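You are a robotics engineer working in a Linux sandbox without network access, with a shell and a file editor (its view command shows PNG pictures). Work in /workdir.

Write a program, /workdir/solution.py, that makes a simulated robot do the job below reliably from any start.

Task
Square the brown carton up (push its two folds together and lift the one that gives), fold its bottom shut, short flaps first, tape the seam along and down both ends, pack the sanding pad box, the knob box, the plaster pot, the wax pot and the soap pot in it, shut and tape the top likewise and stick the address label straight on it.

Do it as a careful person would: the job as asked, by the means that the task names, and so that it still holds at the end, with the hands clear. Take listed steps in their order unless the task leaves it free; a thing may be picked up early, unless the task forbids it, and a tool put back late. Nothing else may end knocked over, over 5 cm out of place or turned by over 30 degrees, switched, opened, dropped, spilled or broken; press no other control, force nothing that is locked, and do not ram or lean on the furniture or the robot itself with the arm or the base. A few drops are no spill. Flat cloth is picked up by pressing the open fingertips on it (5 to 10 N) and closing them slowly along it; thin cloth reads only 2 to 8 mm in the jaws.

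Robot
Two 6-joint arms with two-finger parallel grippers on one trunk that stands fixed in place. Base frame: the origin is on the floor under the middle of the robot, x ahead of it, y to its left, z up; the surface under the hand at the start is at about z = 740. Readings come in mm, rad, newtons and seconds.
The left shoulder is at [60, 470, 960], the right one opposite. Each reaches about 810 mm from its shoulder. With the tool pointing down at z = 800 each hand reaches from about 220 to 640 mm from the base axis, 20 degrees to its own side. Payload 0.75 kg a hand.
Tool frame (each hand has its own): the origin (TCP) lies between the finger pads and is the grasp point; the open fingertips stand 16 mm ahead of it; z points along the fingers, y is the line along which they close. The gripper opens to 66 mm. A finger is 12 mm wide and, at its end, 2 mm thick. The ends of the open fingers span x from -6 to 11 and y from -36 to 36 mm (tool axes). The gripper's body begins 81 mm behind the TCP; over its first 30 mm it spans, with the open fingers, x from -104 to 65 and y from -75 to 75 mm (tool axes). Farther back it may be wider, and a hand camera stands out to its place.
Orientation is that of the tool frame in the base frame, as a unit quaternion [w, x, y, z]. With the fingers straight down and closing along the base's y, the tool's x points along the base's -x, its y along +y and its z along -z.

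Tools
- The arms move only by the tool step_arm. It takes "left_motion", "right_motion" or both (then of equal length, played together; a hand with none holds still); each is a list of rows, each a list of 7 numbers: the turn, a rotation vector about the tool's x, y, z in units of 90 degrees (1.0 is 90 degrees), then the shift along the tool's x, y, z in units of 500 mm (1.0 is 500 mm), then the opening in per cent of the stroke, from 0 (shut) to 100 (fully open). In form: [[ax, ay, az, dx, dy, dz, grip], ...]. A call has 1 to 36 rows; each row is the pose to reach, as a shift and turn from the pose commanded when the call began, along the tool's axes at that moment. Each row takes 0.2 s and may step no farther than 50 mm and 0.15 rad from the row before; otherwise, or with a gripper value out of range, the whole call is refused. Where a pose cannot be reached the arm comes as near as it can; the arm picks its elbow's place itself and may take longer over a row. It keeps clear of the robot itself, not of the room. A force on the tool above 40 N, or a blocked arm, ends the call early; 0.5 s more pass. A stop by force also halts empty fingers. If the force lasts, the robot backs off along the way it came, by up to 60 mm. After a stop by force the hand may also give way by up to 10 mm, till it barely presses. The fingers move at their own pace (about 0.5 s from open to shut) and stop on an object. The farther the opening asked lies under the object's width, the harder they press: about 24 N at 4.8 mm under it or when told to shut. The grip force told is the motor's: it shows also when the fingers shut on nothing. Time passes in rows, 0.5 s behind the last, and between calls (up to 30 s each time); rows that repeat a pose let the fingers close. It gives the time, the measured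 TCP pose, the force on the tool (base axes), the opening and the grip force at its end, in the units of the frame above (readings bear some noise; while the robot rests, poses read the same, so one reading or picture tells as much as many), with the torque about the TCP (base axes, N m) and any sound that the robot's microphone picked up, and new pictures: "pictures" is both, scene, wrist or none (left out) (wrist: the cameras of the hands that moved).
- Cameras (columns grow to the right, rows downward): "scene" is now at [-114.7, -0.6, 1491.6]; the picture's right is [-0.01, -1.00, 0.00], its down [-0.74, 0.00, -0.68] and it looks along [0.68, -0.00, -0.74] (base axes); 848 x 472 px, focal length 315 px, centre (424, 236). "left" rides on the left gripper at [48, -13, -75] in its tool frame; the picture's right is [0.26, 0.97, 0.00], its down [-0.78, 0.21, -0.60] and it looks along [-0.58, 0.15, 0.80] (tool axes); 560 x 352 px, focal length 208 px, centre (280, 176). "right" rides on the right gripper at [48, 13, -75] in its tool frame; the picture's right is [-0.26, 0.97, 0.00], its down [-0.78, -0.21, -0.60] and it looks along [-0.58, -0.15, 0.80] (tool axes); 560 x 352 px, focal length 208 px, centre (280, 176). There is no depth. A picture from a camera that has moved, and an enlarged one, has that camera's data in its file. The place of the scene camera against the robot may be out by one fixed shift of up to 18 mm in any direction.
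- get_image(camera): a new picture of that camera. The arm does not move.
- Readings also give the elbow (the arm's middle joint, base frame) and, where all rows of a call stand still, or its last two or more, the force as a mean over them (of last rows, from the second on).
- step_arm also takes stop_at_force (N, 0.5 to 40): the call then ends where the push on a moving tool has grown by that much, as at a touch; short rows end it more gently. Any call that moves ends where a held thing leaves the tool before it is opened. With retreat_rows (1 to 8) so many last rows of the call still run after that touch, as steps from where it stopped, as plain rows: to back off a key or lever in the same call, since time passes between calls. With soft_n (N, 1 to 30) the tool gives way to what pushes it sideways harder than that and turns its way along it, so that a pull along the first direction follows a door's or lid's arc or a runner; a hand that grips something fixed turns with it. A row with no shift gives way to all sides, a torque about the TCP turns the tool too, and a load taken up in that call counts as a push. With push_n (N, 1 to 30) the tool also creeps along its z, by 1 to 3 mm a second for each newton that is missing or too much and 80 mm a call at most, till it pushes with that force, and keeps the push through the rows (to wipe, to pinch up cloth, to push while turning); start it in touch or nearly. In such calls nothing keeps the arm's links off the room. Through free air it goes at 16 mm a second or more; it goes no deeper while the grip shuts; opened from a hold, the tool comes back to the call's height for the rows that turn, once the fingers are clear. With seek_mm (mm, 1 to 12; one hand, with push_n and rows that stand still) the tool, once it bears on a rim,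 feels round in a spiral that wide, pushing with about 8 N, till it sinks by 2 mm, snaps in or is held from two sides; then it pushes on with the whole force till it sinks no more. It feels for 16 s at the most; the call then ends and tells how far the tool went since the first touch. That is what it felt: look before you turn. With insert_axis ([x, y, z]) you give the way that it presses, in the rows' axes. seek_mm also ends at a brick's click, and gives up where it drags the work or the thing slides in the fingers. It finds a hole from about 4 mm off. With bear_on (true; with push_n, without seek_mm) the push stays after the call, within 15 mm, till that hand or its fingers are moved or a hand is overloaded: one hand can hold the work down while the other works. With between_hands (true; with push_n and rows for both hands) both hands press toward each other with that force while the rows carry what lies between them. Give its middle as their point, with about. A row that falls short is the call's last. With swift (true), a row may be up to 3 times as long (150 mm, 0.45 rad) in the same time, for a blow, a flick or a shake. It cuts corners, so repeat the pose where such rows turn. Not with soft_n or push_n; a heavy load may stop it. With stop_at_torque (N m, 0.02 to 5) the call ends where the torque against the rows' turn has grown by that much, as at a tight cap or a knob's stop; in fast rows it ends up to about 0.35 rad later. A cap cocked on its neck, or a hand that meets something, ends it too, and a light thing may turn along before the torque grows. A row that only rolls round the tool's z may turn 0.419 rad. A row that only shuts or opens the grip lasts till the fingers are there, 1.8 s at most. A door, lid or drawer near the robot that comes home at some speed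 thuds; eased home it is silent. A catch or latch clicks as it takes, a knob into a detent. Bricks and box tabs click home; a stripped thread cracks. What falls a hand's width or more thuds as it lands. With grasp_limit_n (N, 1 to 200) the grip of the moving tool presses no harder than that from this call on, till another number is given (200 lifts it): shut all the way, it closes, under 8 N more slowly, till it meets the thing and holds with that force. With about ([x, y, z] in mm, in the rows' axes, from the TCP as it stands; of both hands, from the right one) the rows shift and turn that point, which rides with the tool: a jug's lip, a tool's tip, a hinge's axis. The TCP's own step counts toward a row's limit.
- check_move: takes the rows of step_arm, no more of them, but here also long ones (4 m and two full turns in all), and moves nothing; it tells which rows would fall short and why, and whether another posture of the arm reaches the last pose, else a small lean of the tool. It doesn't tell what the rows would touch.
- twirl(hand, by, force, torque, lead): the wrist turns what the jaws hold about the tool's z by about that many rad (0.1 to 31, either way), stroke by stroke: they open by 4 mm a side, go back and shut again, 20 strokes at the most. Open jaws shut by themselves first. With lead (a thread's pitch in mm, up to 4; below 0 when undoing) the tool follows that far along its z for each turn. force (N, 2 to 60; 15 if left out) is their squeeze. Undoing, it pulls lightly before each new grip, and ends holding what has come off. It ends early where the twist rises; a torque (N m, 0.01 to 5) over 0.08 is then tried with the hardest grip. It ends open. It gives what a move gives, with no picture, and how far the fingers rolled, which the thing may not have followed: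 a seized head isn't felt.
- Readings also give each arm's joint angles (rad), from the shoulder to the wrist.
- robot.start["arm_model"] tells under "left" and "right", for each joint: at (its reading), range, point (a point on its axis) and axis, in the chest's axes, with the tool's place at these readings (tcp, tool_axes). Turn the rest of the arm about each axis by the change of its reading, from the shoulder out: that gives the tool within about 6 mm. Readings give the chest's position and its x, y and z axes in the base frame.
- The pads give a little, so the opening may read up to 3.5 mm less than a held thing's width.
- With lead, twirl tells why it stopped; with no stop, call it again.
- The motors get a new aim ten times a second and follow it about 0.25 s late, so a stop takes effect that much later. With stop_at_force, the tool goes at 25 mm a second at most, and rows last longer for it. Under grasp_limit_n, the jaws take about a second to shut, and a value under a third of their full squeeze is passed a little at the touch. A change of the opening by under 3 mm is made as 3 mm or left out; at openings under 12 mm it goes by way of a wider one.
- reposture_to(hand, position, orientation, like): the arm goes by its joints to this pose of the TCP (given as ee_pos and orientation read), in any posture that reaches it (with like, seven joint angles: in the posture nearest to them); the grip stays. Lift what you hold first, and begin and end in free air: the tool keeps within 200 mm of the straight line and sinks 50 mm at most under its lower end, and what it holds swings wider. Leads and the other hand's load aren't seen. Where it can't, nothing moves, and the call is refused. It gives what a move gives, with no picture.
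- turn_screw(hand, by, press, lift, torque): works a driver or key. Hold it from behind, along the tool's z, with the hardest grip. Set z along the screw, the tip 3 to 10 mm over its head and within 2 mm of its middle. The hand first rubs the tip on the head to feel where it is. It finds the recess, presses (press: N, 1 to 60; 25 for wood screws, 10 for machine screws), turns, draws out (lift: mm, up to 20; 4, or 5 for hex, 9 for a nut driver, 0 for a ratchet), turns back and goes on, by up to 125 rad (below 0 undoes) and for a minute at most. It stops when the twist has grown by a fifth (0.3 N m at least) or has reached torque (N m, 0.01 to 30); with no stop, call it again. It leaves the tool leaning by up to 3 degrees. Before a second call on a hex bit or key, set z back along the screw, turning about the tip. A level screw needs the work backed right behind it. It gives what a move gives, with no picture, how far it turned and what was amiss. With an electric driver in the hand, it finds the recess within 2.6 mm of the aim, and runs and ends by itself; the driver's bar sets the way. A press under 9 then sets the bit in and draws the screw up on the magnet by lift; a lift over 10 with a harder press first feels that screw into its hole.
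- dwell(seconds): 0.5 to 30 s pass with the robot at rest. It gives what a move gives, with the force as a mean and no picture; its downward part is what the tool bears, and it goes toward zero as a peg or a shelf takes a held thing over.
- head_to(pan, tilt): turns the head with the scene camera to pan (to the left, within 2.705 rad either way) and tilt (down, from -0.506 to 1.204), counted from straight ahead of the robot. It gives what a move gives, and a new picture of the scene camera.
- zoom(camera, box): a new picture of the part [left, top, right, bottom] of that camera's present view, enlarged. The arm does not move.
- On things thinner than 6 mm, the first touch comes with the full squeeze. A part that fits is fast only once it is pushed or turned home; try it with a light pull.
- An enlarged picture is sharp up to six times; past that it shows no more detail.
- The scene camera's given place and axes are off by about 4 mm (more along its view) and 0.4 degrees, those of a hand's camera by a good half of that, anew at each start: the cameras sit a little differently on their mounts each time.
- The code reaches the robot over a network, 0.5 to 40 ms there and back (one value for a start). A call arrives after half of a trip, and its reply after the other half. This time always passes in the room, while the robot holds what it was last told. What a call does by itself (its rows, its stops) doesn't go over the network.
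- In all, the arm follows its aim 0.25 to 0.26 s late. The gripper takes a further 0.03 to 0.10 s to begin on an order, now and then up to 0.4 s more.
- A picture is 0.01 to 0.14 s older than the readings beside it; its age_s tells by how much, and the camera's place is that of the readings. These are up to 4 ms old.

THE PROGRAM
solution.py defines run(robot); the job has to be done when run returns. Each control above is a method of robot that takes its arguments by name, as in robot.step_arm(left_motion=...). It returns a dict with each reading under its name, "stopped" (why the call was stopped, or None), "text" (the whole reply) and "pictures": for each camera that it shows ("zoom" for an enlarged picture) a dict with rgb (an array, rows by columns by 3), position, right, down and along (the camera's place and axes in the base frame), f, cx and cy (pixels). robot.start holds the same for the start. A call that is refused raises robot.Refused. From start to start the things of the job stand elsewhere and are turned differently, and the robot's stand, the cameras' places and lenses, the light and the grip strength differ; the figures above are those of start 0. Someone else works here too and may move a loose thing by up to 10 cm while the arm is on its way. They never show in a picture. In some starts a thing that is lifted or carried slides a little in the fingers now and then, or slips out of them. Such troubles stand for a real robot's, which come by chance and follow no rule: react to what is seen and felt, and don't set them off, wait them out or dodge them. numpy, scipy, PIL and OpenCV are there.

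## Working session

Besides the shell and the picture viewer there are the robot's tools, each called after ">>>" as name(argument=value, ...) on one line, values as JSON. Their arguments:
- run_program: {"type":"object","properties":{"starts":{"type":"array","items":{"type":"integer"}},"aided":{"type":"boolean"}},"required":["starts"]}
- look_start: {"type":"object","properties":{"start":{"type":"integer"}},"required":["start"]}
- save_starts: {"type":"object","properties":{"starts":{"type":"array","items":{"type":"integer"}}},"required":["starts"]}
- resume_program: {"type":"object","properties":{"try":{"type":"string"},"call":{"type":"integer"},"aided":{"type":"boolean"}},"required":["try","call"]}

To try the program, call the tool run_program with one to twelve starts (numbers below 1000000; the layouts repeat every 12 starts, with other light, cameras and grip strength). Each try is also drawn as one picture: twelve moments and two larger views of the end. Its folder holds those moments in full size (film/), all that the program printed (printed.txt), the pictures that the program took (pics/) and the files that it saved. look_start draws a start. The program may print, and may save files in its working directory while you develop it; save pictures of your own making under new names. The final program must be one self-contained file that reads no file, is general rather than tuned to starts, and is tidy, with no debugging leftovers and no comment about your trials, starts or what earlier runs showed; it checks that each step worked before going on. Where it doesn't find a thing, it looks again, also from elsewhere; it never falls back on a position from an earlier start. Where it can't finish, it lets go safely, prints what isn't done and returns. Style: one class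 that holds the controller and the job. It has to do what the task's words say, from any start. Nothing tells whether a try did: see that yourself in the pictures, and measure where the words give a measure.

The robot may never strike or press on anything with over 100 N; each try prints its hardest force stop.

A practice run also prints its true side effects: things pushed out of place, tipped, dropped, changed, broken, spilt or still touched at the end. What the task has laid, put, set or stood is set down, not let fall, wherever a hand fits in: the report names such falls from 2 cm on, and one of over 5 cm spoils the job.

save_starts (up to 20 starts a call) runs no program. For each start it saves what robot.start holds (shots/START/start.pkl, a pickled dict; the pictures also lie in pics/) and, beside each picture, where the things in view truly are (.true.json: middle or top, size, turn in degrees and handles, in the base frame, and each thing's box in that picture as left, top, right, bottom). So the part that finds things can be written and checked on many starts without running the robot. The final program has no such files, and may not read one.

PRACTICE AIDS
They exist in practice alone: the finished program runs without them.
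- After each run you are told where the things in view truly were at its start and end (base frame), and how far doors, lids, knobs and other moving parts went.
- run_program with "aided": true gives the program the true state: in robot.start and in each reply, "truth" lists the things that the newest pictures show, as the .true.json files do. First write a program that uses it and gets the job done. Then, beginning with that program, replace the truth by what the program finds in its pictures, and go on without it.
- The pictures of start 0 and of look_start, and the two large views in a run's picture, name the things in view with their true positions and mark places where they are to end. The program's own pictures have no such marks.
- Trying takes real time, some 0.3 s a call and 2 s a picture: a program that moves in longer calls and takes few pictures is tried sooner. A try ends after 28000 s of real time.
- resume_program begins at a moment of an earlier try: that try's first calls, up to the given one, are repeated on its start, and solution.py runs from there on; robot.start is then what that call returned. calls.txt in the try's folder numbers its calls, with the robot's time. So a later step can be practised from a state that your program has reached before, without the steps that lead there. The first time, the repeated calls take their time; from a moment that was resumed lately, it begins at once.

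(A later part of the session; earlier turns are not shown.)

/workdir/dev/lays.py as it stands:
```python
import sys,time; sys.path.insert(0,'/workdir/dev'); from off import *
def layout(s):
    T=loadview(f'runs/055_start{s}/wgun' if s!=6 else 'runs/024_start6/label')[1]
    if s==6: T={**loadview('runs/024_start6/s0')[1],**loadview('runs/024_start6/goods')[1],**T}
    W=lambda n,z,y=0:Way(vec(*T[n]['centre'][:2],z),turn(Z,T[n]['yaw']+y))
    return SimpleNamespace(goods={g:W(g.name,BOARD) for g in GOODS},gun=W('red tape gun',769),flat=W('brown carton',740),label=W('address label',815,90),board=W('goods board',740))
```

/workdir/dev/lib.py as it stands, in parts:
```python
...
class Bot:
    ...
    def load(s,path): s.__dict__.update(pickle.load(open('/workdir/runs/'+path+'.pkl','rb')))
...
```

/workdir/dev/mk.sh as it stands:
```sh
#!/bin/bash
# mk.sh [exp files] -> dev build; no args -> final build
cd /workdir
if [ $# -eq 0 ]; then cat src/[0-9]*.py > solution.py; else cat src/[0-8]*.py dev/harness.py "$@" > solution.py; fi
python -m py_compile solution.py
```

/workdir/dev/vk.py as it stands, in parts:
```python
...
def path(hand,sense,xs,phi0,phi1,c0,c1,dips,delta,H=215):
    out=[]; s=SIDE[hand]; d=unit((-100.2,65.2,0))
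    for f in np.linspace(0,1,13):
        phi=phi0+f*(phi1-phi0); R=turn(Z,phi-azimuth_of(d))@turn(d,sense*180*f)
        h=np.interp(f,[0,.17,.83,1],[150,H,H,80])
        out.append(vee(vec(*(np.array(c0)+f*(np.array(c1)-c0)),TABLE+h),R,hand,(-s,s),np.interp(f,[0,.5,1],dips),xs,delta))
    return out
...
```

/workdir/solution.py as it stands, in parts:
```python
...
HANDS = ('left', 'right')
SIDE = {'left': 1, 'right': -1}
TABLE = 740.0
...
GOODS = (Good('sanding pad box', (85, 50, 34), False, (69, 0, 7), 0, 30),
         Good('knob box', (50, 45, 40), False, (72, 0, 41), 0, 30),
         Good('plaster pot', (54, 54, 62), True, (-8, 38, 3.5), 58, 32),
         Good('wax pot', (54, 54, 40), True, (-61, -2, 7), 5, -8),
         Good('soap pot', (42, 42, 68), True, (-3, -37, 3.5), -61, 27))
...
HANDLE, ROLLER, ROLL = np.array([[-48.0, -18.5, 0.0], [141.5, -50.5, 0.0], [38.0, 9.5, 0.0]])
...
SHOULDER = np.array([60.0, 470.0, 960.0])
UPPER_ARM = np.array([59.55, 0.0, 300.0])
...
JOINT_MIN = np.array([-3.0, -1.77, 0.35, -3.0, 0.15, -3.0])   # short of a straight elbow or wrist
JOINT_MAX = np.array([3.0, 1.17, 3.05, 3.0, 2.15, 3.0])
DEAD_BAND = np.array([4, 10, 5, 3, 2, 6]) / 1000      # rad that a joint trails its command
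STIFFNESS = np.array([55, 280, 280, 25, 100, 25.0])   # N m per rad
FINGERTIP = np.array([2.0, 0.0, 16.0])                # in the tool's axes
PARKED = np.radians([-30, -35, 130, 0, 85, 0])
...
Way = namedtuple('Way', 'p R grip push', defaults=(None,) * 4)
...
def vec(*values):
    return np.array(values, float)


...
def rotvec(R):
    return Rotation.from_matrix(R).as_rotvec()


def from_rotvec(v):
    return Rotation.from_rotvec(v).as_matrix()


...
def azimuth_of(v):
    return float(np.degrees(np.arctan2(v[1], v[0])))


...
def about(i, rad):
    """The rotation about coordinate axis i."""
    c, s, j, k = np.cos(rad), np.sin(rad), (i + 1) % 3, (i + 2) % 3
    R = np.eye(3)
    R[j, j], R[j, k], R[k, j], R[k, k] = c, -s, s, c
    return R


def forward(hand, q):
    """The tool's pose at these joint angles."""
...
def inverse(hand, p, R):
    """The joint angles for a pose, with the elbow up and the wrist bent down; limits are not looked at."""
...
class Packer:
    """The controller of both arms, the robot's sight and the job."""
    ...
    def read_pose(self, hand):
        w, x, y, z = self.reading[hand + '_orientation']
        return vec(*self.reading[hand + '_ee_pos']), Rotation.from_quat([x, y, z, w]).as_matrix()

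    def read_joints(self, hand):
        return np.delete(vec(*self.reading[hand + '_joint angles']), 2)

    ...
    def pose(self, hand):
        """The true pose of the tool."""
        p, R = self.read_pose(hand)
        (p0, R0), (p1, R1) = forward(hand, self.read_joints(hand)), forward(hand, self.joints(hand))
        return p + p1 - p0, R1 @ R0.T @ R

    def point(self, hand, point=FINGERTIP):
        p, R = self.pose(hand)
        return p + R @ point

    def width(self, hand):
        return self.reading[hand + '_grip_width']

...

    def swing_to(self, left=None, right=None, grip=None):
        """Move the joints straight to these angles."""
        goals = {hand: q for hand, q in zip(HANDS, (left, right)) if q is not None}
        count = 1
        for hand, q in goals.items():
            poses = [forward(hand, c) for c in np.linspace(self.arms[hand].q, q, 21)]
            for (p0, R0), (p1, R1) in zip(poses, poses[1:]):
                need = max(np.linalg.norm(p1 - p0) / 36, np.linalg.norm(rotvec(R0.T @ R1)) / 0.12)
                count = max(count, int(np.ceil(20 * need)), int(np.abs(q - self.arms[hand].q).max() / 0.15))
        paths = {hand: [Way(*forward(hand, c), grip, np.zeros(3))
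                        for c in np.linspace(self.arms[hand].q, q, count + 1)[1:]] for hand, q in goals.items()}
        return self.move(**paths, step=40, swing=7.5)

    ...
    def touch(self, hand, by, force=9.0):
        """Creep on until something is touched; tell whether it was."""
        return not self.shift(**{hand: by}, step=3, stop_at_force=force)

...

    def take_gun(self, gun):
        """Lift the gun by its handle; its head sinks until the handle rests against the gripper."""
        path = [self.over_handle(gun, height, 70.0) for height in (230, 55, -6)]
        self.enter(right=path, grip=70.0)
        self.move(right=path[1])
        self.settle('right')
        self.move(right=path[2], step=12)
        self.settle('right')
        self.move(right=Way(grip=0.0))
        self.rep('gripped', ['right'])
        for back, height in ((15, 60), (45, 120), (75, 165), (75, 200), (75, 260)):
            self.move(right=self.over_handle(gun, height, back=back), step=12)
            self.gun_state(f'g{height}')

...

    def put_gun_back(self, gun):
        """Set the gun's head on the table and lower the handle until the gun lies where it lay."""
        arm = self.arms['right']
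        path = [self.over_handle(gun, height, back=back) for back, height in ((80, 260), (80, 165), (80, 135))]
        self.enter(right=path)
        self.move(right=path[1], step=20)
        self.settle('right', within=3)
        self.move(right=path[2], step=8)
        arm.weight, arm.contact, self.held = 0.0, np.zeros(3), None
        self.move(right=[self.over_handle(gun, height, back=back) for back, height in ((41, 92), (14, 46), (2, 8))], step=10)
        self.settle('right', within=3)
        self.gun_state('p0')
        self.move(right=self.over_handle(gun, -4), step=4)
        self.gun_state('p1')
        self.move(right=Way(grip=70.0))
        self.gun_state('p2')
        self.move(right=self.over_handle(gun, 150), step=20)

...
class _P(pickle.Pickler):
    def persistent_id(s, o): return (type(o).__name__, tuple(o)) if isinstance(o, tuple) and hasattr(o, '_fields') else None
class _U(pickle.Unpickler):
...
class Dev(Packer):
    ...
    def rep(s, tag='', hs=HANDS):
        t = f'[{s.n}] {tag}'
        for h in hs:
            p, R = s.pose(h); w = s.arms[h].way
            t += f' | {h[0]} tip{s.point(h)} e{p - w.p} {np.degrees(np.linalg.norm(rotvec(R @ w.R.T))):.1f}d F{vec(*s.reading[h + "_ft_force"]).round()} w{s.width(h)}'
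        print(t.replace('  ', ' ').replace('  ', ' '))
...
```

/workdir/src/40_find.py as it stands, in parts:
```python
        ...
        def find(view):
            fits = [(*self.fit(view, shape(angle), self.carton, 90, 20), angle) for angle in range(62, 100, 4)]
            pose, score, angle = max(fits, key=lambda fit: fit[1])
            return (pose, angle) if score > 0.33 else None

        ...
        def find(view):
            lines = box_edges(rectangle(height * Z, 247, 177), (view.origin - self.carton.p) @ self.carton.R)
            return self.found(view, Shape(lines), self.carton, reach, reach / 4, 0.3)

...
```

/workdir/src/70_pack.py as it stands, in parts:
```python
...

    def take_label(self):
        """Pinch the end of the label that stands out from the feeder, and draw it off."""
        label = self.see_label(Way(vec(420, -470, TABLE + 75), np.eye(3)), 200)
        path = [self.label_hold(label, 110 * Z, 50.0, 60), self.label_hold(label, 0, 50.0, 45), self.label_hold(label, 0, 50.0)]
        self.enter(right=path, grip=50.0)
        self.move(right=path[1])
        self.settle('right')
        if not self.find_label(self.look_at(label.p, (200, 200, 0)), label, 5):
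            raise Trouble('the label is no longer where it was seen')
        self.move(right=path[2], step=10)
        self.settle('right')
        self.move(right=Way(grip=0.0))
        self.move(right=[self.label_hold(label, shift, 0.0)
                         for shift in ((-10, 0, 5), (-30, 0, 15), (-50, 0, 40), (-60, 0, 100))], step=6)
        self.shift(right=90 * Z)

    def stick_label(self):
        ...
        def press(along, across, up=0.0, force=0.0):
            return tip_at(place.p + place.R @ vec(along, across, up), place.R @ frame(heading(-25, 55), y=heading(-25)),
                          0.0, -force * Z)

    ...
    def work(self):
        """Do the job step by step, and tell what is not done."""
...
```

```bash
cd /workdir; sed -i 's/frame(heading(-25, 55), y=heading(-25))/frame(heading(-25, 55), y=-heading(-25))/' src/70_pack.py
cat > dev/harness.py <<'E'

# ======================= dev harness =======================
import json, pickle, time, os, sys, glob
from PIL import Image
np.set_printoptions(precision=1, suppress=True, linewidth=200)
_log = open('log.txt', 'w', buffering=1)
_print = print; DRY = False; OBST = {}
def print(*a): _print(*a, file=_log)
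class _P(pickle.Pickler):
    def persistent_id(s, o): return (type(o).__name__, tuple(o)) if isinstance(o, tuple) and hasattr(o, '_fields') else None
class _U(pickle.Unpickler):
    def persistent_load(s, i): return globals()[i[0]](*i[1])
def _f(v): return '(' + ','.join(f'{x:.0f}' for x in v) + ')'
def _caller():
    f = sys._getframe(2); skip = ('call', 'move', 'shift', 'touch', 'roll', 'fit', 'found', '<lambda>', '<genexpr>', '<listcomp>', '<dictcomp>', 'find')
    while f.f_code.co_name in skip: f = f.f_back
    return f.f_code.co_name, f.f_lineno - f.f_code.co_firstlineno
class Dev(Packer):
    TRACE = ('slide_flat', 'open_flat', 'stand_up', 'carry_round', 'turn_over', 'fold_flaps', 'take_gun', 'draw_tape', 'put_gun_back', 'pack', 'take_label', 'stick_label')
    def __init__(s, robot, load=None, stop=99):
        s.n = 0; s.truth = {}; s.t0 = time.time(); s.done = 0
        Packer.__init__(s, robot); s.note(robot.start)
        if load: s.__dict__.update(_U(open('/workdir/runs/' + load + '.pkl', 'rb')).load())
        s.stop = stop; s.count = 0
    def note(s, o):
        for t in o.get('truth') or []: s.truth[t['name']] = t
    def call(s, control, **k):
        o = Packer.call(s, control, **k); s.n += 1; s.note(o)
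        if o.get('stopped'): print(f'   [{s.n}] STOPPED', o['stopped'][:200])
        if control in ('step_arm', 'dwell'):
            for l in o['text'].split('\n'):
                if l.strip() and not l.lower().startswith(('t:', 'stop', 'left_', 'right_', 'chest', 'head', 'left joints', 'right joints')): print(f'   [{s.n}] !!', l[:200])
        return o
    def save(s, name):
        with open(name + '.pkl', 'wb') as f: _P(f).dump({k: v for k, v in s.__dict__.items() if k not in ('robot', 'reading', 't0', 'dbg')})
        print('== saved', name, 'at call', s.n, 't', s.reading['t'], 'wall', round(time.time() - s.t0))
    def attempt(s, name, *a):
        s.count += 1
        if s.count <= s.done or s.count > s.stop: return True
        print('== step', s.count, name); ok = Packer.attempt(s, name, *a)
        if ok: s.done = s.count; s.save(f'c{s.count}')
        else: print('== FAILED', name); s.trace('fail', 0, HANDS)
        return ok
    def keep(s, view, name):
        Image.fromarray(view.rgb).save(name + '.png'); pickle.dump((tuple(view._replace(rgb=None)), s.truth), open(name + '.view', 'wb')); return view
    def search(s, name, centre, size, find, hand=None):
        def traced(view):
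            s.keep(view, f'{s.n:03}_see'); s.scores = []; r = find(view)
            o = r if isinstance(r, dict) else {0: r if isinstance(r, Way) or r is None else r[0]}
            print(f'[{s.n}] see {name}', ' '.join('None' if w is None else f'{_f(w.p[:2])}{azimuth_of(w.R[:, 0]):.1f}' for w in o.values()), f'{max(s.scores):.2f}', r[1] if type(r) is tuple else '', '| true', s.true_of(name)); return r
        return Packer.search(s, name, centre, size, traced, hand)
    def fit(s, *a, **k):
        r = Packer.fit(s, *a, **k); s.__dict__.setdefault('scores', []).append(r[1]); f = _caller()[0]
        if f in ('fit_good', 'find_gun', 'find_label') and a[3] in (5, 14): s.keep(a[0], f'{s.n:03}_chk{len(s.scores) % 2}'); print(f'      check {(r[0].p - a[2].p)[:2]} {r[1]:.2f}')
        return r
    def true_of(s, name):
        t = s.truth
        if name in ('carton', 'opened carton'):
            for a, b in (('brown carton left wall', 'brown carton right wall'), ('brown carton', 'brown carton back wall')):
                if a in t and b in t: return _f((vec(*t[a]['centre']) + t[b]['centre'])[:2] / 2) + str(t['brown carton']['yaw'])
        k = {'flat carton': 'brown carton', 'tape gun': 'red tape gun', 'label': 'address label'}.get(name, name)
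        return _f(t[k]['centre'][:2]) + str(t[k]['yaw']) if k in t else '?'
    def move(s, left=None, right=None, **k):
        f, line = _caller()
        try: Packer.move(s, left, right, **k)
        finally:
            if f in s.TRACE and not DRY: s.trace(f, line, [h for h, w in zip(HANDS, (left, right)) if w is not None])
    def trace(s, f, line, hands):
        t = f'[{s.n}] {f}:{line}'
        for h in hands:
            p, R = s.pose(h); a = s.arms[h]; c = p + R @ a.contact if a.contact.any() else s.point(h)
            if s.carton is not None and f in ('fold_flaps', 'draw_tape', 'pack', 'stick_label'): c = (c - s.carton.p) @ s.carton.R
            t += f' | {h[0]}{_f(c)} e{_f(p - a.way.p)}{np.degrees(np.linalg.norm(rotvec(R @ a.way.R.T))):.0f}d F{_f(s.reading[h + "_ft_force"])} w{s.width(h):.0f}'
        if not hasattr(s, 'overview'): return print(t)
        s.truth = {k: v for k, v in s.truth.items() if 'carton' not in k}
        centre, size = ((430, 0, 850), (330, 520, 250))
        if f in ('take_gun', 'put_gun_back', 'take_label'): centre, size = (420, -320, 850), (330, 420, 250)
        if f == 'pack': centre, size = (450, 180, 850), (330, 700, 250)
        v = s.look_at(vec(*centre), size); Image.fromarray(v.rgb).save(f'{s.n:03}_{f[:5]}{line}.jpg', quality=88); T = s.truth
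        c = T.get('brown carton')
        if c and f not in ('take_gun', 'put_gun_back', 'take_label', 'pack'):
            t += f" || {_f(c['centre'])}{c['yaw']:.0f}/{c['tilt']} " + ' '.join(''.join(w[0] for w in k.split()[2:4]) + str(round(v['now'])) for k, v in sorted(T.items()) if 'now' in v and (abs(v['now']) > 1.5) and not (k.endswith('wall') and 'left' not in k))
        if f in ('take_gun', 'put_gun_back', 'draw_tape') and 'red tape gun' in T and 'right' in hands:
            g = T['red tape gun']; p, R = s.pose('right'); t += f" gun{_f((vec(*g['centre']) - p) @ R)}{_f((vec(*g['handles'][0]) - p) @ R)}"
        if f == 'pack' and c and s.carton is not None:
            t += ' || ' + ' '.join(f"{g.name[:3]}{_f((vec(*k['centre']) - g.size[2] / 2 * Z - s.carton.p) @ s.carton.R)}{k['tilt']}" for g in GOODS if (k := T.get(g.name)) and k['centre'][1] < 230)
        if 'label' in f and (k := T.get('address label')): t += f" lab{_f(k['centre'])}{k['yaw']:.0f}/{k['tilt']}"
        print(t)
E
cat > dev/dry.py <<'E'
"""kinematic dry run of the job on the layouts: python dev/dry.py [starts]"""
import os, sys, builtins, traceback
sys.path.insert(0,'/workdir/dev'); import lays
src=''.join(open(f).read() for f in sorted(lays.glob.glob('/workdir/src/[0-8]*.py'))); G={'__name__':'sol'}
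exec(compile(src,'solution.py','exec'),G); globals().update({k:v for k,v in G.items() if not k.startswith('__')}); G['DEAD_BAND']=0*DEAD_BAND; G['STIFFNESS']=STIFFNESS*1e3
def hull(h,q,grip):
    p,R=forward(h,q); g=grip*.33; S=[]
    for s in (-1,1):
        for z,r in ((14,3),(0,7),(-20,12),(-45,20)): S.append((vec(2,s*(g+r),z),r))
        for y in (20,55): S.append((vec(0,s*y,-88),21))
    S+=[(vec(55,-13*SIDE[h],-78),13),(vec(35,-8*SIDE[h],-95),10),(vec(-82,0,-110),32),(vec(-40,0,-125),22),(vec(0,0,-130),28),(vec(0,0,-165),32),(vec(0,0,-200),36)]
    held=GUN_IN_HAND
    if h=='right' and F.b.arms[h].weight:
        S+=[(held.p+held.R@vec(38+28*np.cos(a),9.5+28*np.sin(a),0),27) for a in np.arange(6)*1.047]+[(held.p+held.R@vec(141.5,-50.5,c),12) for c in (-16,0,16)]+[(held.p+held.R@vec(a,b,0),14) for a,b in ((-140,-18.5),(-110,-18.5),(100,-25))]
    C=[p+R@c for c,r in S]; r=[r for c,r in S]
    W=p-R[:,2]*199.7; E=SHOULDER*vec(1,SIDE[h],1)+about(2,-SIDE[h]*q[0])@about(1,q[1])@UPPER_ARM
    for f in (.15,.3,.45,.6,.8,1): C.append(W+f*(E-W)); r.append(32)
    return np.array(C),np.array(r,float)
class Fake:
    Refused=ZeroDivisionError
    def __init__(s): s.q={h:PARKED.copy() for h in HANDS}; s.g={h:100. for h in HANDS}; s.t=0; s.n=0; s.start=s.reply(); s.flags={}
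    def reply(s,stopped=None):
        o=dict(t=round(s.t,1),stopped=stopped,text='')
        for h in HANDS:
            p,R=forward(h,s.q[h]); x,y,z,w=Rotation.from_matrix(R).as_quat()
            o.update({h+'_ee_pos':p,h+'_orientation':[w,x,y,z],h+'_joint angles':np.insert(s.q[h],2,0),h+'_grip_width':s.g[h]*.66,h+'_ft_force':[0,0,0]})
        return o
    def dwell(s,seconds): s.t+=seconds; return s.reply()
    def step_arm(s,**k):
        s.n+=1; rows={h:k[h+'_motion'] for h in HANDS if h+'_motion' in k}; P0={h:forward(h,s.q[h]) for h in rows}
        st=[f for f in traceback.extract_stack() if f.filename=='solution.py']; swinging=any(f.name=='swing_to' for f in st)
        fr=[f for f in st if f.name not in ('call','move','shift','touch','swing_to','enter','park','settle','roll')][-1]; where=f'{s.b.stepname[-6:]} {fr.name}:{fr.lineno}'
        def flag(key,v): s.flags[where,key]=min(s.flags.get((where,key),1e9),v)
        N=len(next(iter(rows.values()))); prev=dict(P0)
        if 'stop_at_force' in k: N=4
        for i in range(N):
            for h in rows:
                r=np.array(rows[h][i]); p,R=P0[h][0]+P0[h][1]@r[3:6]*500,P0[h][1]@from_rotvec(r[:3]*np.pi/2)
                if np.linalg.norm(p-prev[h][0])>50 or np.linalg.norm(rotvec(R.T@prev[h][1]))>.15: flag(h+' ROWSTEP',-np.linalg.norm(p-prev[h][0]))
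                prev[h]=p,R; q=inverse(h,p,R)
                if abs(q-s.q[h]).max()>.4: flag(h+' jump',-abs(q-s.q[h]).max())
                s.q[h]=q; s.g[h]=r[6]; m=np.minimum(q-JOINT_MIN,JOINT_MAX-q)
                if m.min()<.06: flag(h+f' limit{m.argmin()+1}',m.min())
            H={h:hull(h,s.q[h],s.g[h]) for h in HANDS}
            d=(np.linalg.norm(H['left'][0][:,None]-H['right'][0][None],axis=2)-H['left'][1][:,None]-H['right'][1][None]).min()
            if d<15: flag('HANDS',d)
            for h in rows:
                C,r=H[h]; d=(np.linalg.norm(np.maximum(C[:,[0,2]]-(190,833),0),axis=1)-r).min()
                if d<22: flag(h+' deck',d)
                d=(C[:,2]-r)[C[:,0]>240].min(initial=999)-740
                if d<-3: flag(h+' table',d)
                for name,(w,size) in s.b.obstacles().items():
                    if not swinging and (name=='carton' or (name,fr.name) in (('gun','take_gun'),('gun','put_gun_back'),('handle','take_gun'),('handle','put_gun_back'),('feeder','take_label')) or name[:4]==s.b.stepname[9:13]): continue
                    L=(C-vec(*w.p[:2],TABLE+size[2]/2))@w.R; e=np.maximum(abs(L)-vec(*size)/2,0)
                    if name=='gun' or 'pot' in name: e=np.c_[np.maximum(np.hypot(L[:,0],L[:,1])-size[0]/2,0),e[:,2]]
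                    d=(np.linalg.norm(e,axis=1)-r).min()
                    if d<(18 if swinging else 6): flag(h+' '+name+' swing'*swinging,d)
        s.t+=N*.2+.5
        return s.reply('touch' if 'stop_at_force' in k else None)
class Mock(Packer):
    def setup(s,L):
        s.L=L; s.goods={g:L.goods[h] for g,h in zip(GOODS,lays.GOODS)}; s.flat=L.flat; s.size=None; s.w=0
    def attempt(s,name,*a):
        s.stepname=name; ok=Packer.attempt(s,name,*a)
        if name.startswith('pack'): s.goods.pop(a[1])
        return ok
    def obstacles(s):
        o={g.name:(w,(*g.size[:2],g.size[2]+9)) for g,w in s.goods.items()}; L=s.L
        o['feeder']=(Way(L.label.p+25*L.label.R[:,0],L.label.R),(118,120,75)); o['leaflet']=(Way(vec(760,-20,0),np.eye(3)),(170,480,260))
        if s.gun is None: o['gun']=(Way(L.gun.p+L.gun.R@ROLL,L.gun.R),(106,106,58)); o['handle']=(Way(L.gun.p+L.gun.R@vec(-88,-18.5,0),L.gun.R),(130,22,43))
        if s.size and s.carton: o['carton']=(s.carton,s.size)
        return o
    def calibrate(s): pass
    def settle(s,*a,**k): pass
    def look_at(s,*a): pass
    look_from=look_at
    def see_flat(s): return s.flat
    def slide_flat(s,flat,goal): Packer.slide_flat(s,flat,goal); s.flat=goal; print('   goal',goal.p[:2],round(azimuth_of(goal.R[:,0])),end=' ')
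    def see_sleeve(s): s.size=(247,270,177); return 86
    def carry_round(s,base): s.size=(247,177,base+189); Packer.carry_round(s,base)
    def see_carton(s,height,*a): s.size=(247,177,height); return s.carton
    def see_goods(s,goods): return {g:s.goods[g] for g in goods}
    def see_gun(s): s.w=22; return s.L.gun
    def find_gun(s,v,g,r): return g
    def see_label(s,guess,reach): return s.L.label if reach>100 else guess
    def find_label(s,v,g,r): return g
    def fit_good(s,v,good,g,*a): return g,1
    def plan_packing(s,*a): r=Packer.plan_packing(s,*a); s.w=r[0]; return r
    def width(s,h): return s.w
    def __getattr__(s,n):
        if n.startswith('check_'): return lambda *a,**k: None
        raise AttributeError(n)
for n in dir(Packer):
    if n.startswith('check_'): setattr(Mock,n,lambda *a,**k:True)
ALL={}
for st in (list(map(int,sys.argv[1:])) or range(12)):
    F=Fake(); F.b=Mock(F); F.b.setup(lays.layout(st)); print(st,end=' '); F.b.work(); print('t',round(F.t),'calls',F.n)
    for k,v in F.flags.items(): ALL.setdefault(k,[]).append(f'{st}:{v:.2f}' if 'limit' in k[1] or 'jump' in k[1] else f'{st}:{v:.0f}')
for k,v in ALL.items(): print(*k,' '.join(v) if len(v)<7 else f'{len(v)}x {min(v,key=lambda x:float(x.split(":")[1]))}')
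E
cat > dev/e1.py <<'E'
def run(robot):
    Dev(robot,stop=3).work()
E
dev/mk.sh; time python dev/dry.py 6 2>&1 | tail -50
```

```text
6    goal [436.  92.] -90 Trying to shut and tape the bottom: the right arm cannot reach [ 226.  122. 1101.].
Not done: shut and tape the bottom, turn the carton over, pack the sanding pad box, pack the knob box, pack the plaster pot, pack the wax pot, pack the soap pot, shut and tape the top, stick the label on
t 192 calls 74
tom up stand_up:827 left deck 6:20
tom up stand_up:827 right deck 6:20
tom up stand_up:829 left deck 6:13
tom up stand_up:829 right deck 6:13
tom up stand_up:830 left deck 6:18
tom up stand_up:830 right deck 6:18
tom up stand_up:831 left deck 6:22
tom up stand_up:831 right deck 6:22
bottom take_gun:965 right feeder 6:3
bottom draw_tape:1030 HANDS 6:13
bottom draw_tape:1030 left jump 6:-0.53
real	0m1.419s
user	0m1.521s
sys	0m0.060s
```

```bash
cd /workdir; ls; wc -l src/* dev/*
```

```text
__pycache__
dev
pics
runs
shots
solution.py
src
start0
tmp
    55 src/00_head.py
   179 src/10_math.py
   166 src/20_control.py
   146 src/30_sight.py
   164 src/40_find.py
    97 src/50_square.py
   139 src/55_fold.py
   110 src/60_tape.py
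   152 src/70_pack.py
     4 src/90_run.py
    18 dev/cal.py
    67 dev/cal2.py
    43 dev/cal3.py
    15 dev/calo.py
    99 dev/dry.py
     2 dev/e1.py
    45 dev/geo.py
    88 dev/harness.py
    18 dev/lay.py
     6 dev/lays.py
   230 dev/lib.py
    13 dev/lk.py
     5 dev/mk.sh
     9 dev/mont.py
    18 dev/off.py
    11 dev/ov.py
    16 dev/ov2.py
    24 dev/pk.py
    41 dev/pk2.py
    22 dev/rect.py
    47 dev/st.py
     9 dev/t.py
    11 dev/t2.py
     5 dev/t3.py
    38 dev/t4.py
    10 dev/t5.py
    22 dev/vk.py
    14 dev/vk2.py
     8 dev/vk3.py
  2166 total
```

```bash
cd /workdir; cat src/00_head.py src/10_math.py
```

```text
"""Make up a carton, pack it, tape it shut and label it with a two-armed robot.

Lengths are in mm, forces in N and angles in degrees; only joint angles are in rad.
"""
from collections import namedtuple
from itertools import product
from types import SimpleNamespace

import cv2
import numpy as np
from scipy.optimize import least_squares
from scipy.spatial.transform import Rotation

X, Y, Z = np.eye(3)
HANDS = ('left', 'right')
SIDE = {'left': 1, 'right': -1}
TABLE = 740.0
WALL, FLAP, CARD = 103.5, 85.5, 3.5      # the carton's height, and what upright or shut flaps add to it
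BOTTOM_UP, UPRIGHT = 83.0, 0.0           # how much higher the carton stands on its flaps, and on its bottom
WORK_AZIMUTH = -40.0                     # turned so, and at these places, both arms reach all of the carton
WORK_PLACE = {BOTTOM_UP: np.array([400.0, -42.0]), UPRIGHT: np.array([410.0, -30.0])}

# The goods. place is where each goes in the carton: along, across and above the table. The hand barely fits
# between the flaps, so it points in at yaw from the carton's length and at lean from the vertical.
Thing = namedtuple('Thing', 'name size round colour place yaw lean', defaults=(None,) * 4)
GOODS = (Thing('sanding pad box', (85, 50, 34), False, (70, 110, 55), (69, 0, 7), 0, 28),
         Thing('knob box', (50, 45, 40), False, (150, 52, 40), (72, 0, 41), 0, 28),
         Thing('plaster pot', (54, 54, 62), True, (212, 204, 186), (-8, 38, 3.5), 58, 32),
         Thing('wax pot', (54, 54, 40), True, (198, 160, 60), (-61, -2, 7), 5, -8),
         Thing('soap pot', (42, 42, 68), True, (66, 115, 160), (-3, -37, 3.5), -61, 27))
BOARD = TABLE + 9                        # the goods stand on it

# The tape gun, in its own axes: x from the handle to the head, z along the roll's axle.
HANDLE, ROLLER, ROLL = np.array([[-48.0, -18.5, 0.0], [141.5, -50.5, 0.0], [38.0, 9.5, 0.0]])
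GUN_PARTS = ((Thing('roll', (106, 106, 56), True), (38, 9.5, -29)),
             (Thing('handle', (130, 22, 43), False), (-88, -18.5, -29)))
RED, ORANGE, WHITE = (165, 35, 30), (175, 100, 35), (225, 222, 220)

# The arms.
SHOULDER = np.array([60.0, 470.0, 960.0])
UPPER_ARM = np.array([59.55, 0.0, 300.0])
FOREARM, WRIST_TO_TOOL = 300.0, 199.7
TOOL_IN_WRIST = np.array([[0.0, 0, 1], [0, 1, 0], [-1, 0, 0]])
JOINT_MIN = np.array([-3.0, -1.77, 0.35, -3.0, 0.15, -3.0])   # short of a straight elbow or wrist
JOINT_MAX = np.array([3.0, 1.17, 3.05, 3.0, 2.15, 3.0])
DEAD_BAND = np.array([4, 10, 5, 3, 2, 6]) / 1000      # rad that a joint trails its command
STIFFNESS = np.array([55, 280, 280, 25, 100, 25.0])   # N m per rad
FINGERTIP = np.array([2.0, 0.0, 16.0])                # in the tool's axes
STILL = 1.0                                           # seconds until a picture shows a moved arm at rest
PARKED = np.radians([-30, -35, 130, 0, 85, 0])
CALIBRATION_POSES = np.radians([
    [34, 44, 43, -20, 95, -118], [38, -9, 127, -28, 30, -89], [9, 1, 112, 13, 65, -72],
    [55, 5, 105, -30, 73, -33], [30, 25, 76, 35, 98, 31], [21, 17, 107, 64, 38, 64],
    [25, 35, 58, 25, 82, 134]])

# A pose of the tool with the opening (per cent) and the force to exert; None keeps the last value.
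Way = namedtuple('Way', 'p R grip push', defaults=(None,) * 4)
# A picture and its camera; the columns of axes are right, down and along.
View = namedtuple('View', 'rgb origin axes f centre')
# How a thing looks, in its own axes: its edges, and points of it that have a colour.
Shape = namedtuple('Shape', 'lines spots colour', defaults=(None, None))
# The pose of the lifted tape gun in the tool's axes.
GUN_IN_HAND = Way(np.array([46.8, -18.0, 30.8]), np.array([[0.6756, 0, 0.7373], [0, -1, 0], [0.7373, 0, -0.6756]]))


class Trouble(Exception):
    """A step of the job did not work."""


class Stopped(Trouble):
    """A move did not run to its end."""


def vec(*values):
    return np.array(values, float)


def unit(v):
    return np.asarray(v, float) / np.linalg.norm(v)


def turn(axis, degrees):
    return Rotation.from_rotvec(unit(axis) * np.radians(degrees)).as_matrix()


def rotvec(R):
    return Rotation.from_matrix(R).as_rotvec()


def from_rotvec(v):
    return Rotation.from_rotvec(v).as_matrix()


def heading(azimuth, dip=0.0):
    """The direction at this azimuth (from x to the left) and this far below the horizontal."""
    a, d = np.radians([azimuth, dip])
    return vec(np.cos(a) * np.cos(d), np.sin(a) * np.cos(d), -np.sin(d))


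def azimuth_of(v):
    return float(np.degrees(np.arctan2(v[1], v[0])))


def wrap(degrees, period=360.0):
    return (degrees + period / 2) % period - period / 2


def frame(z, x=None, y=None):
    """The axes whose z is given and whose x (or y) lies as near as it can to the given one."""
    z = unit(z)
    x = unit(np.cross(y, z) if x is None else x - z * (z @ x))
    return np.c_[x, np.cross(z, x), z]


def tip_at(p, R, grip=None, push=None, point=FINGERTIP):
    """The way point that brings this point of the tool to p."""
    return Way(np.asarray(p, float) - R @ point, R, grip, push)


def about(i, rad):
    """The rotation about coordinate axis i."""
    c, s, j, k = np.cos(rad), np.sin(rad), (i + 1) % 3, (i + 2) % 3
    R = np.eye(3)
    R[j, j], R[j, k], R[k, j], R[k, k] = c, -s, s, c
    return R


def forward(hand, q):
    """The tool's pose at these joint angles."""
    s = -SIDE[hand]
    upper = about(2, s * q[0]) @ about(1, q[1])
    fore = upper @ about(1, q[2] - np.pi / 2)
    last = fore @ about(0, s * q[3]) @ about(1, q[4]) @ about(0, s * q[5])
    wrist = SHOULDER * vec(1, -s, 1) + upper @ UPPER_ARM + fore[:, 0] * FOREARM
    return wrist + last[:, 0] * WRIST_TO_TOOL, last @ TOOL_IN_WRIST


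def inverse(hand, p, R):
    """The joint angles for a pose, with the elbow up and the wrist bent down; limits are not looked at."""
    s = -SIDE[hand]
    wrist = p - R[:, 2] * WRIST_TO_TOOL - SHOULDER * vec(1, -s, 1)
    swivel, out = np.arctan2(wrist[1], wrist[0]), np.hypot(wrist[0], wrist[1])
    upper, span = np.linalg.norm(UPPER_ARM), np.linalg.norm(wrist)
    cosine = (upper ** 2 + span ** 2 - FOREARM ** 2) / (2 * upper * span)
    if abs(cosine) > 1:
        raise Trouble(f'the {hand} arm cannot reach {np.round(p)}')
    lean = np.arctan2(out, wrist[2]) - np.arccos(cosine) - np.arctan2(UPPER_ARM[0], UPPER_ARM[2])
    elbow = about(1, lean) @ UPPER_ARM
    pitch = np.arctan2(elbow[2] - wrist[2], out - elbow[0])
    M = (about(2, swivel) @ about(1, pitch)).T @ R @ TOOL_IN_WRIST.T
    return vec(s * swivel, lean, pitch + np.pi / 2 - lean, s * np.arctan2(M[1, 0], -M[2, 0]),
               np.arccos(np.clip(M[0, 0], -1, 1)), s * np.arctan2(M[0, 1], M[0, 2]))


def ease(hand, path):
    """How far, in rad, the arm stays from its limits along a path; below zero it cannot follow it."""
    poses = [path[0][:2]]
    for way in path[1:]:
        p, R = poses[-1]
        spin = rotvec(R.T @ way.R)
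        count = int(max(np.linalg.norm(way.p - p) / 25, np.linalg.norm(spin) / 0.12)) + 1
        poses += [(p + f * (way.p - p), R @ from_rotvec(f * spin)) for f in np.arange(1, count + 1) / count]
    try:
        q = np.unwrap([inverse(hand, p, R) for p, R in poses], axis=0)
    except Trouble:
        return -1.0
    return min((q - JOINT_MIN).min(), (JOINT_MAX - q).min())


def jacobian(hand, q, point):
    """The shift in m of a point of the tool for each rad of each joint."""
    places = np.array([p + R @ point for p, R in (forward(hand, q + d) for d in np.eye(7, 6) * 1e-5)])
    return (places[:6] - places[6]).T * 100


def project(view, points):
    d = (np.asarray(points, float) - view.origin) @ view.axes
    return view.centre + view.f * d[..., :2] / np.maximum(d[..., 2:], 1e-3)


def cast(view, pixels, z):
    """Where the rays through these pixels meet the height z."""
    d = (np.asarray(pixels, float) - view.centre) / view.f
    d = np.concatenate([d, np.ones_like(d[..., :1])], -1) @ view.axes.T
    return view.origin + d * ((z - view.origin[2]) / d[..., 2])[..., None]


def sample(image, pixels):
    """The image at a two-dimensional array of pixel places; zero outside it."""
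    return cv2.remap(image, pixels.astype(np.float32) - 0.5, None, cv2.INTER_LINEAR)


def chain(*points):
    """The lines from each point to the next."""
    return list(zip(points, points[1:]))


def ring(centre, radius, first=0.0, last=360.0, count=12):
    return [centre + radius * heading(azimuth) for azimuth in np.linspace(first, last, count + 1)]


def rectangle(centre, length, width):
    return [centre + vec(x * length, y * width, 0) / 2 for x, y in ((-1, -1), (1, -1), (1, 1), (-1, 1), (-1, -1))]


def box_edges(corners, eye):
    """The edges that are seen from eye of an upright box with these top corners round the z axis."""
    lines = chain(*corners)
    for a, b in chain(*corners):
        if (eye - a)[:2] @ (a + b)[:2] > 0:
            lines += chain(a, a - a * Z, b - b * Z, b)
    return lines


def hand_outline(gap):
    """Points on the underside of the gripper, in the tool's axes."""
    fingers = [(x * (6 + back / 3), y * (gap / 2 + 2 + 0.36 * back), -back)
               for x, y, back in product((-1, 0, 1), (-1, 1), range(0, 80, 10))]
    rail = product((-24, 20), range(-75, 76, 15), [-88])
    cameras = [*product((38, 63), (-25, 0, 25), [-82]), *product([-103], (-22, 22), [-112])]
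    return FINGERTIP + [*fingers, *rail, *cameras]


def room_round(things, points):
    """How near a set of points comes to any of these pairs of a standing thing and its pose."""
    room = np.inf
    for thing, pose in things:
        x, y, z = np.moveaxis((points - pose.p) @ pose.R, -1, 0)
        length, width, height = thing.size
        beside = np.hypot(x, y) - length / 2 if thing.round else np.maximum(abs(x) - length / 2, abs(y) - width / 2)
        room = np.minimum(room, np.maximum(beside, z - height).min(-1))
    return room
```

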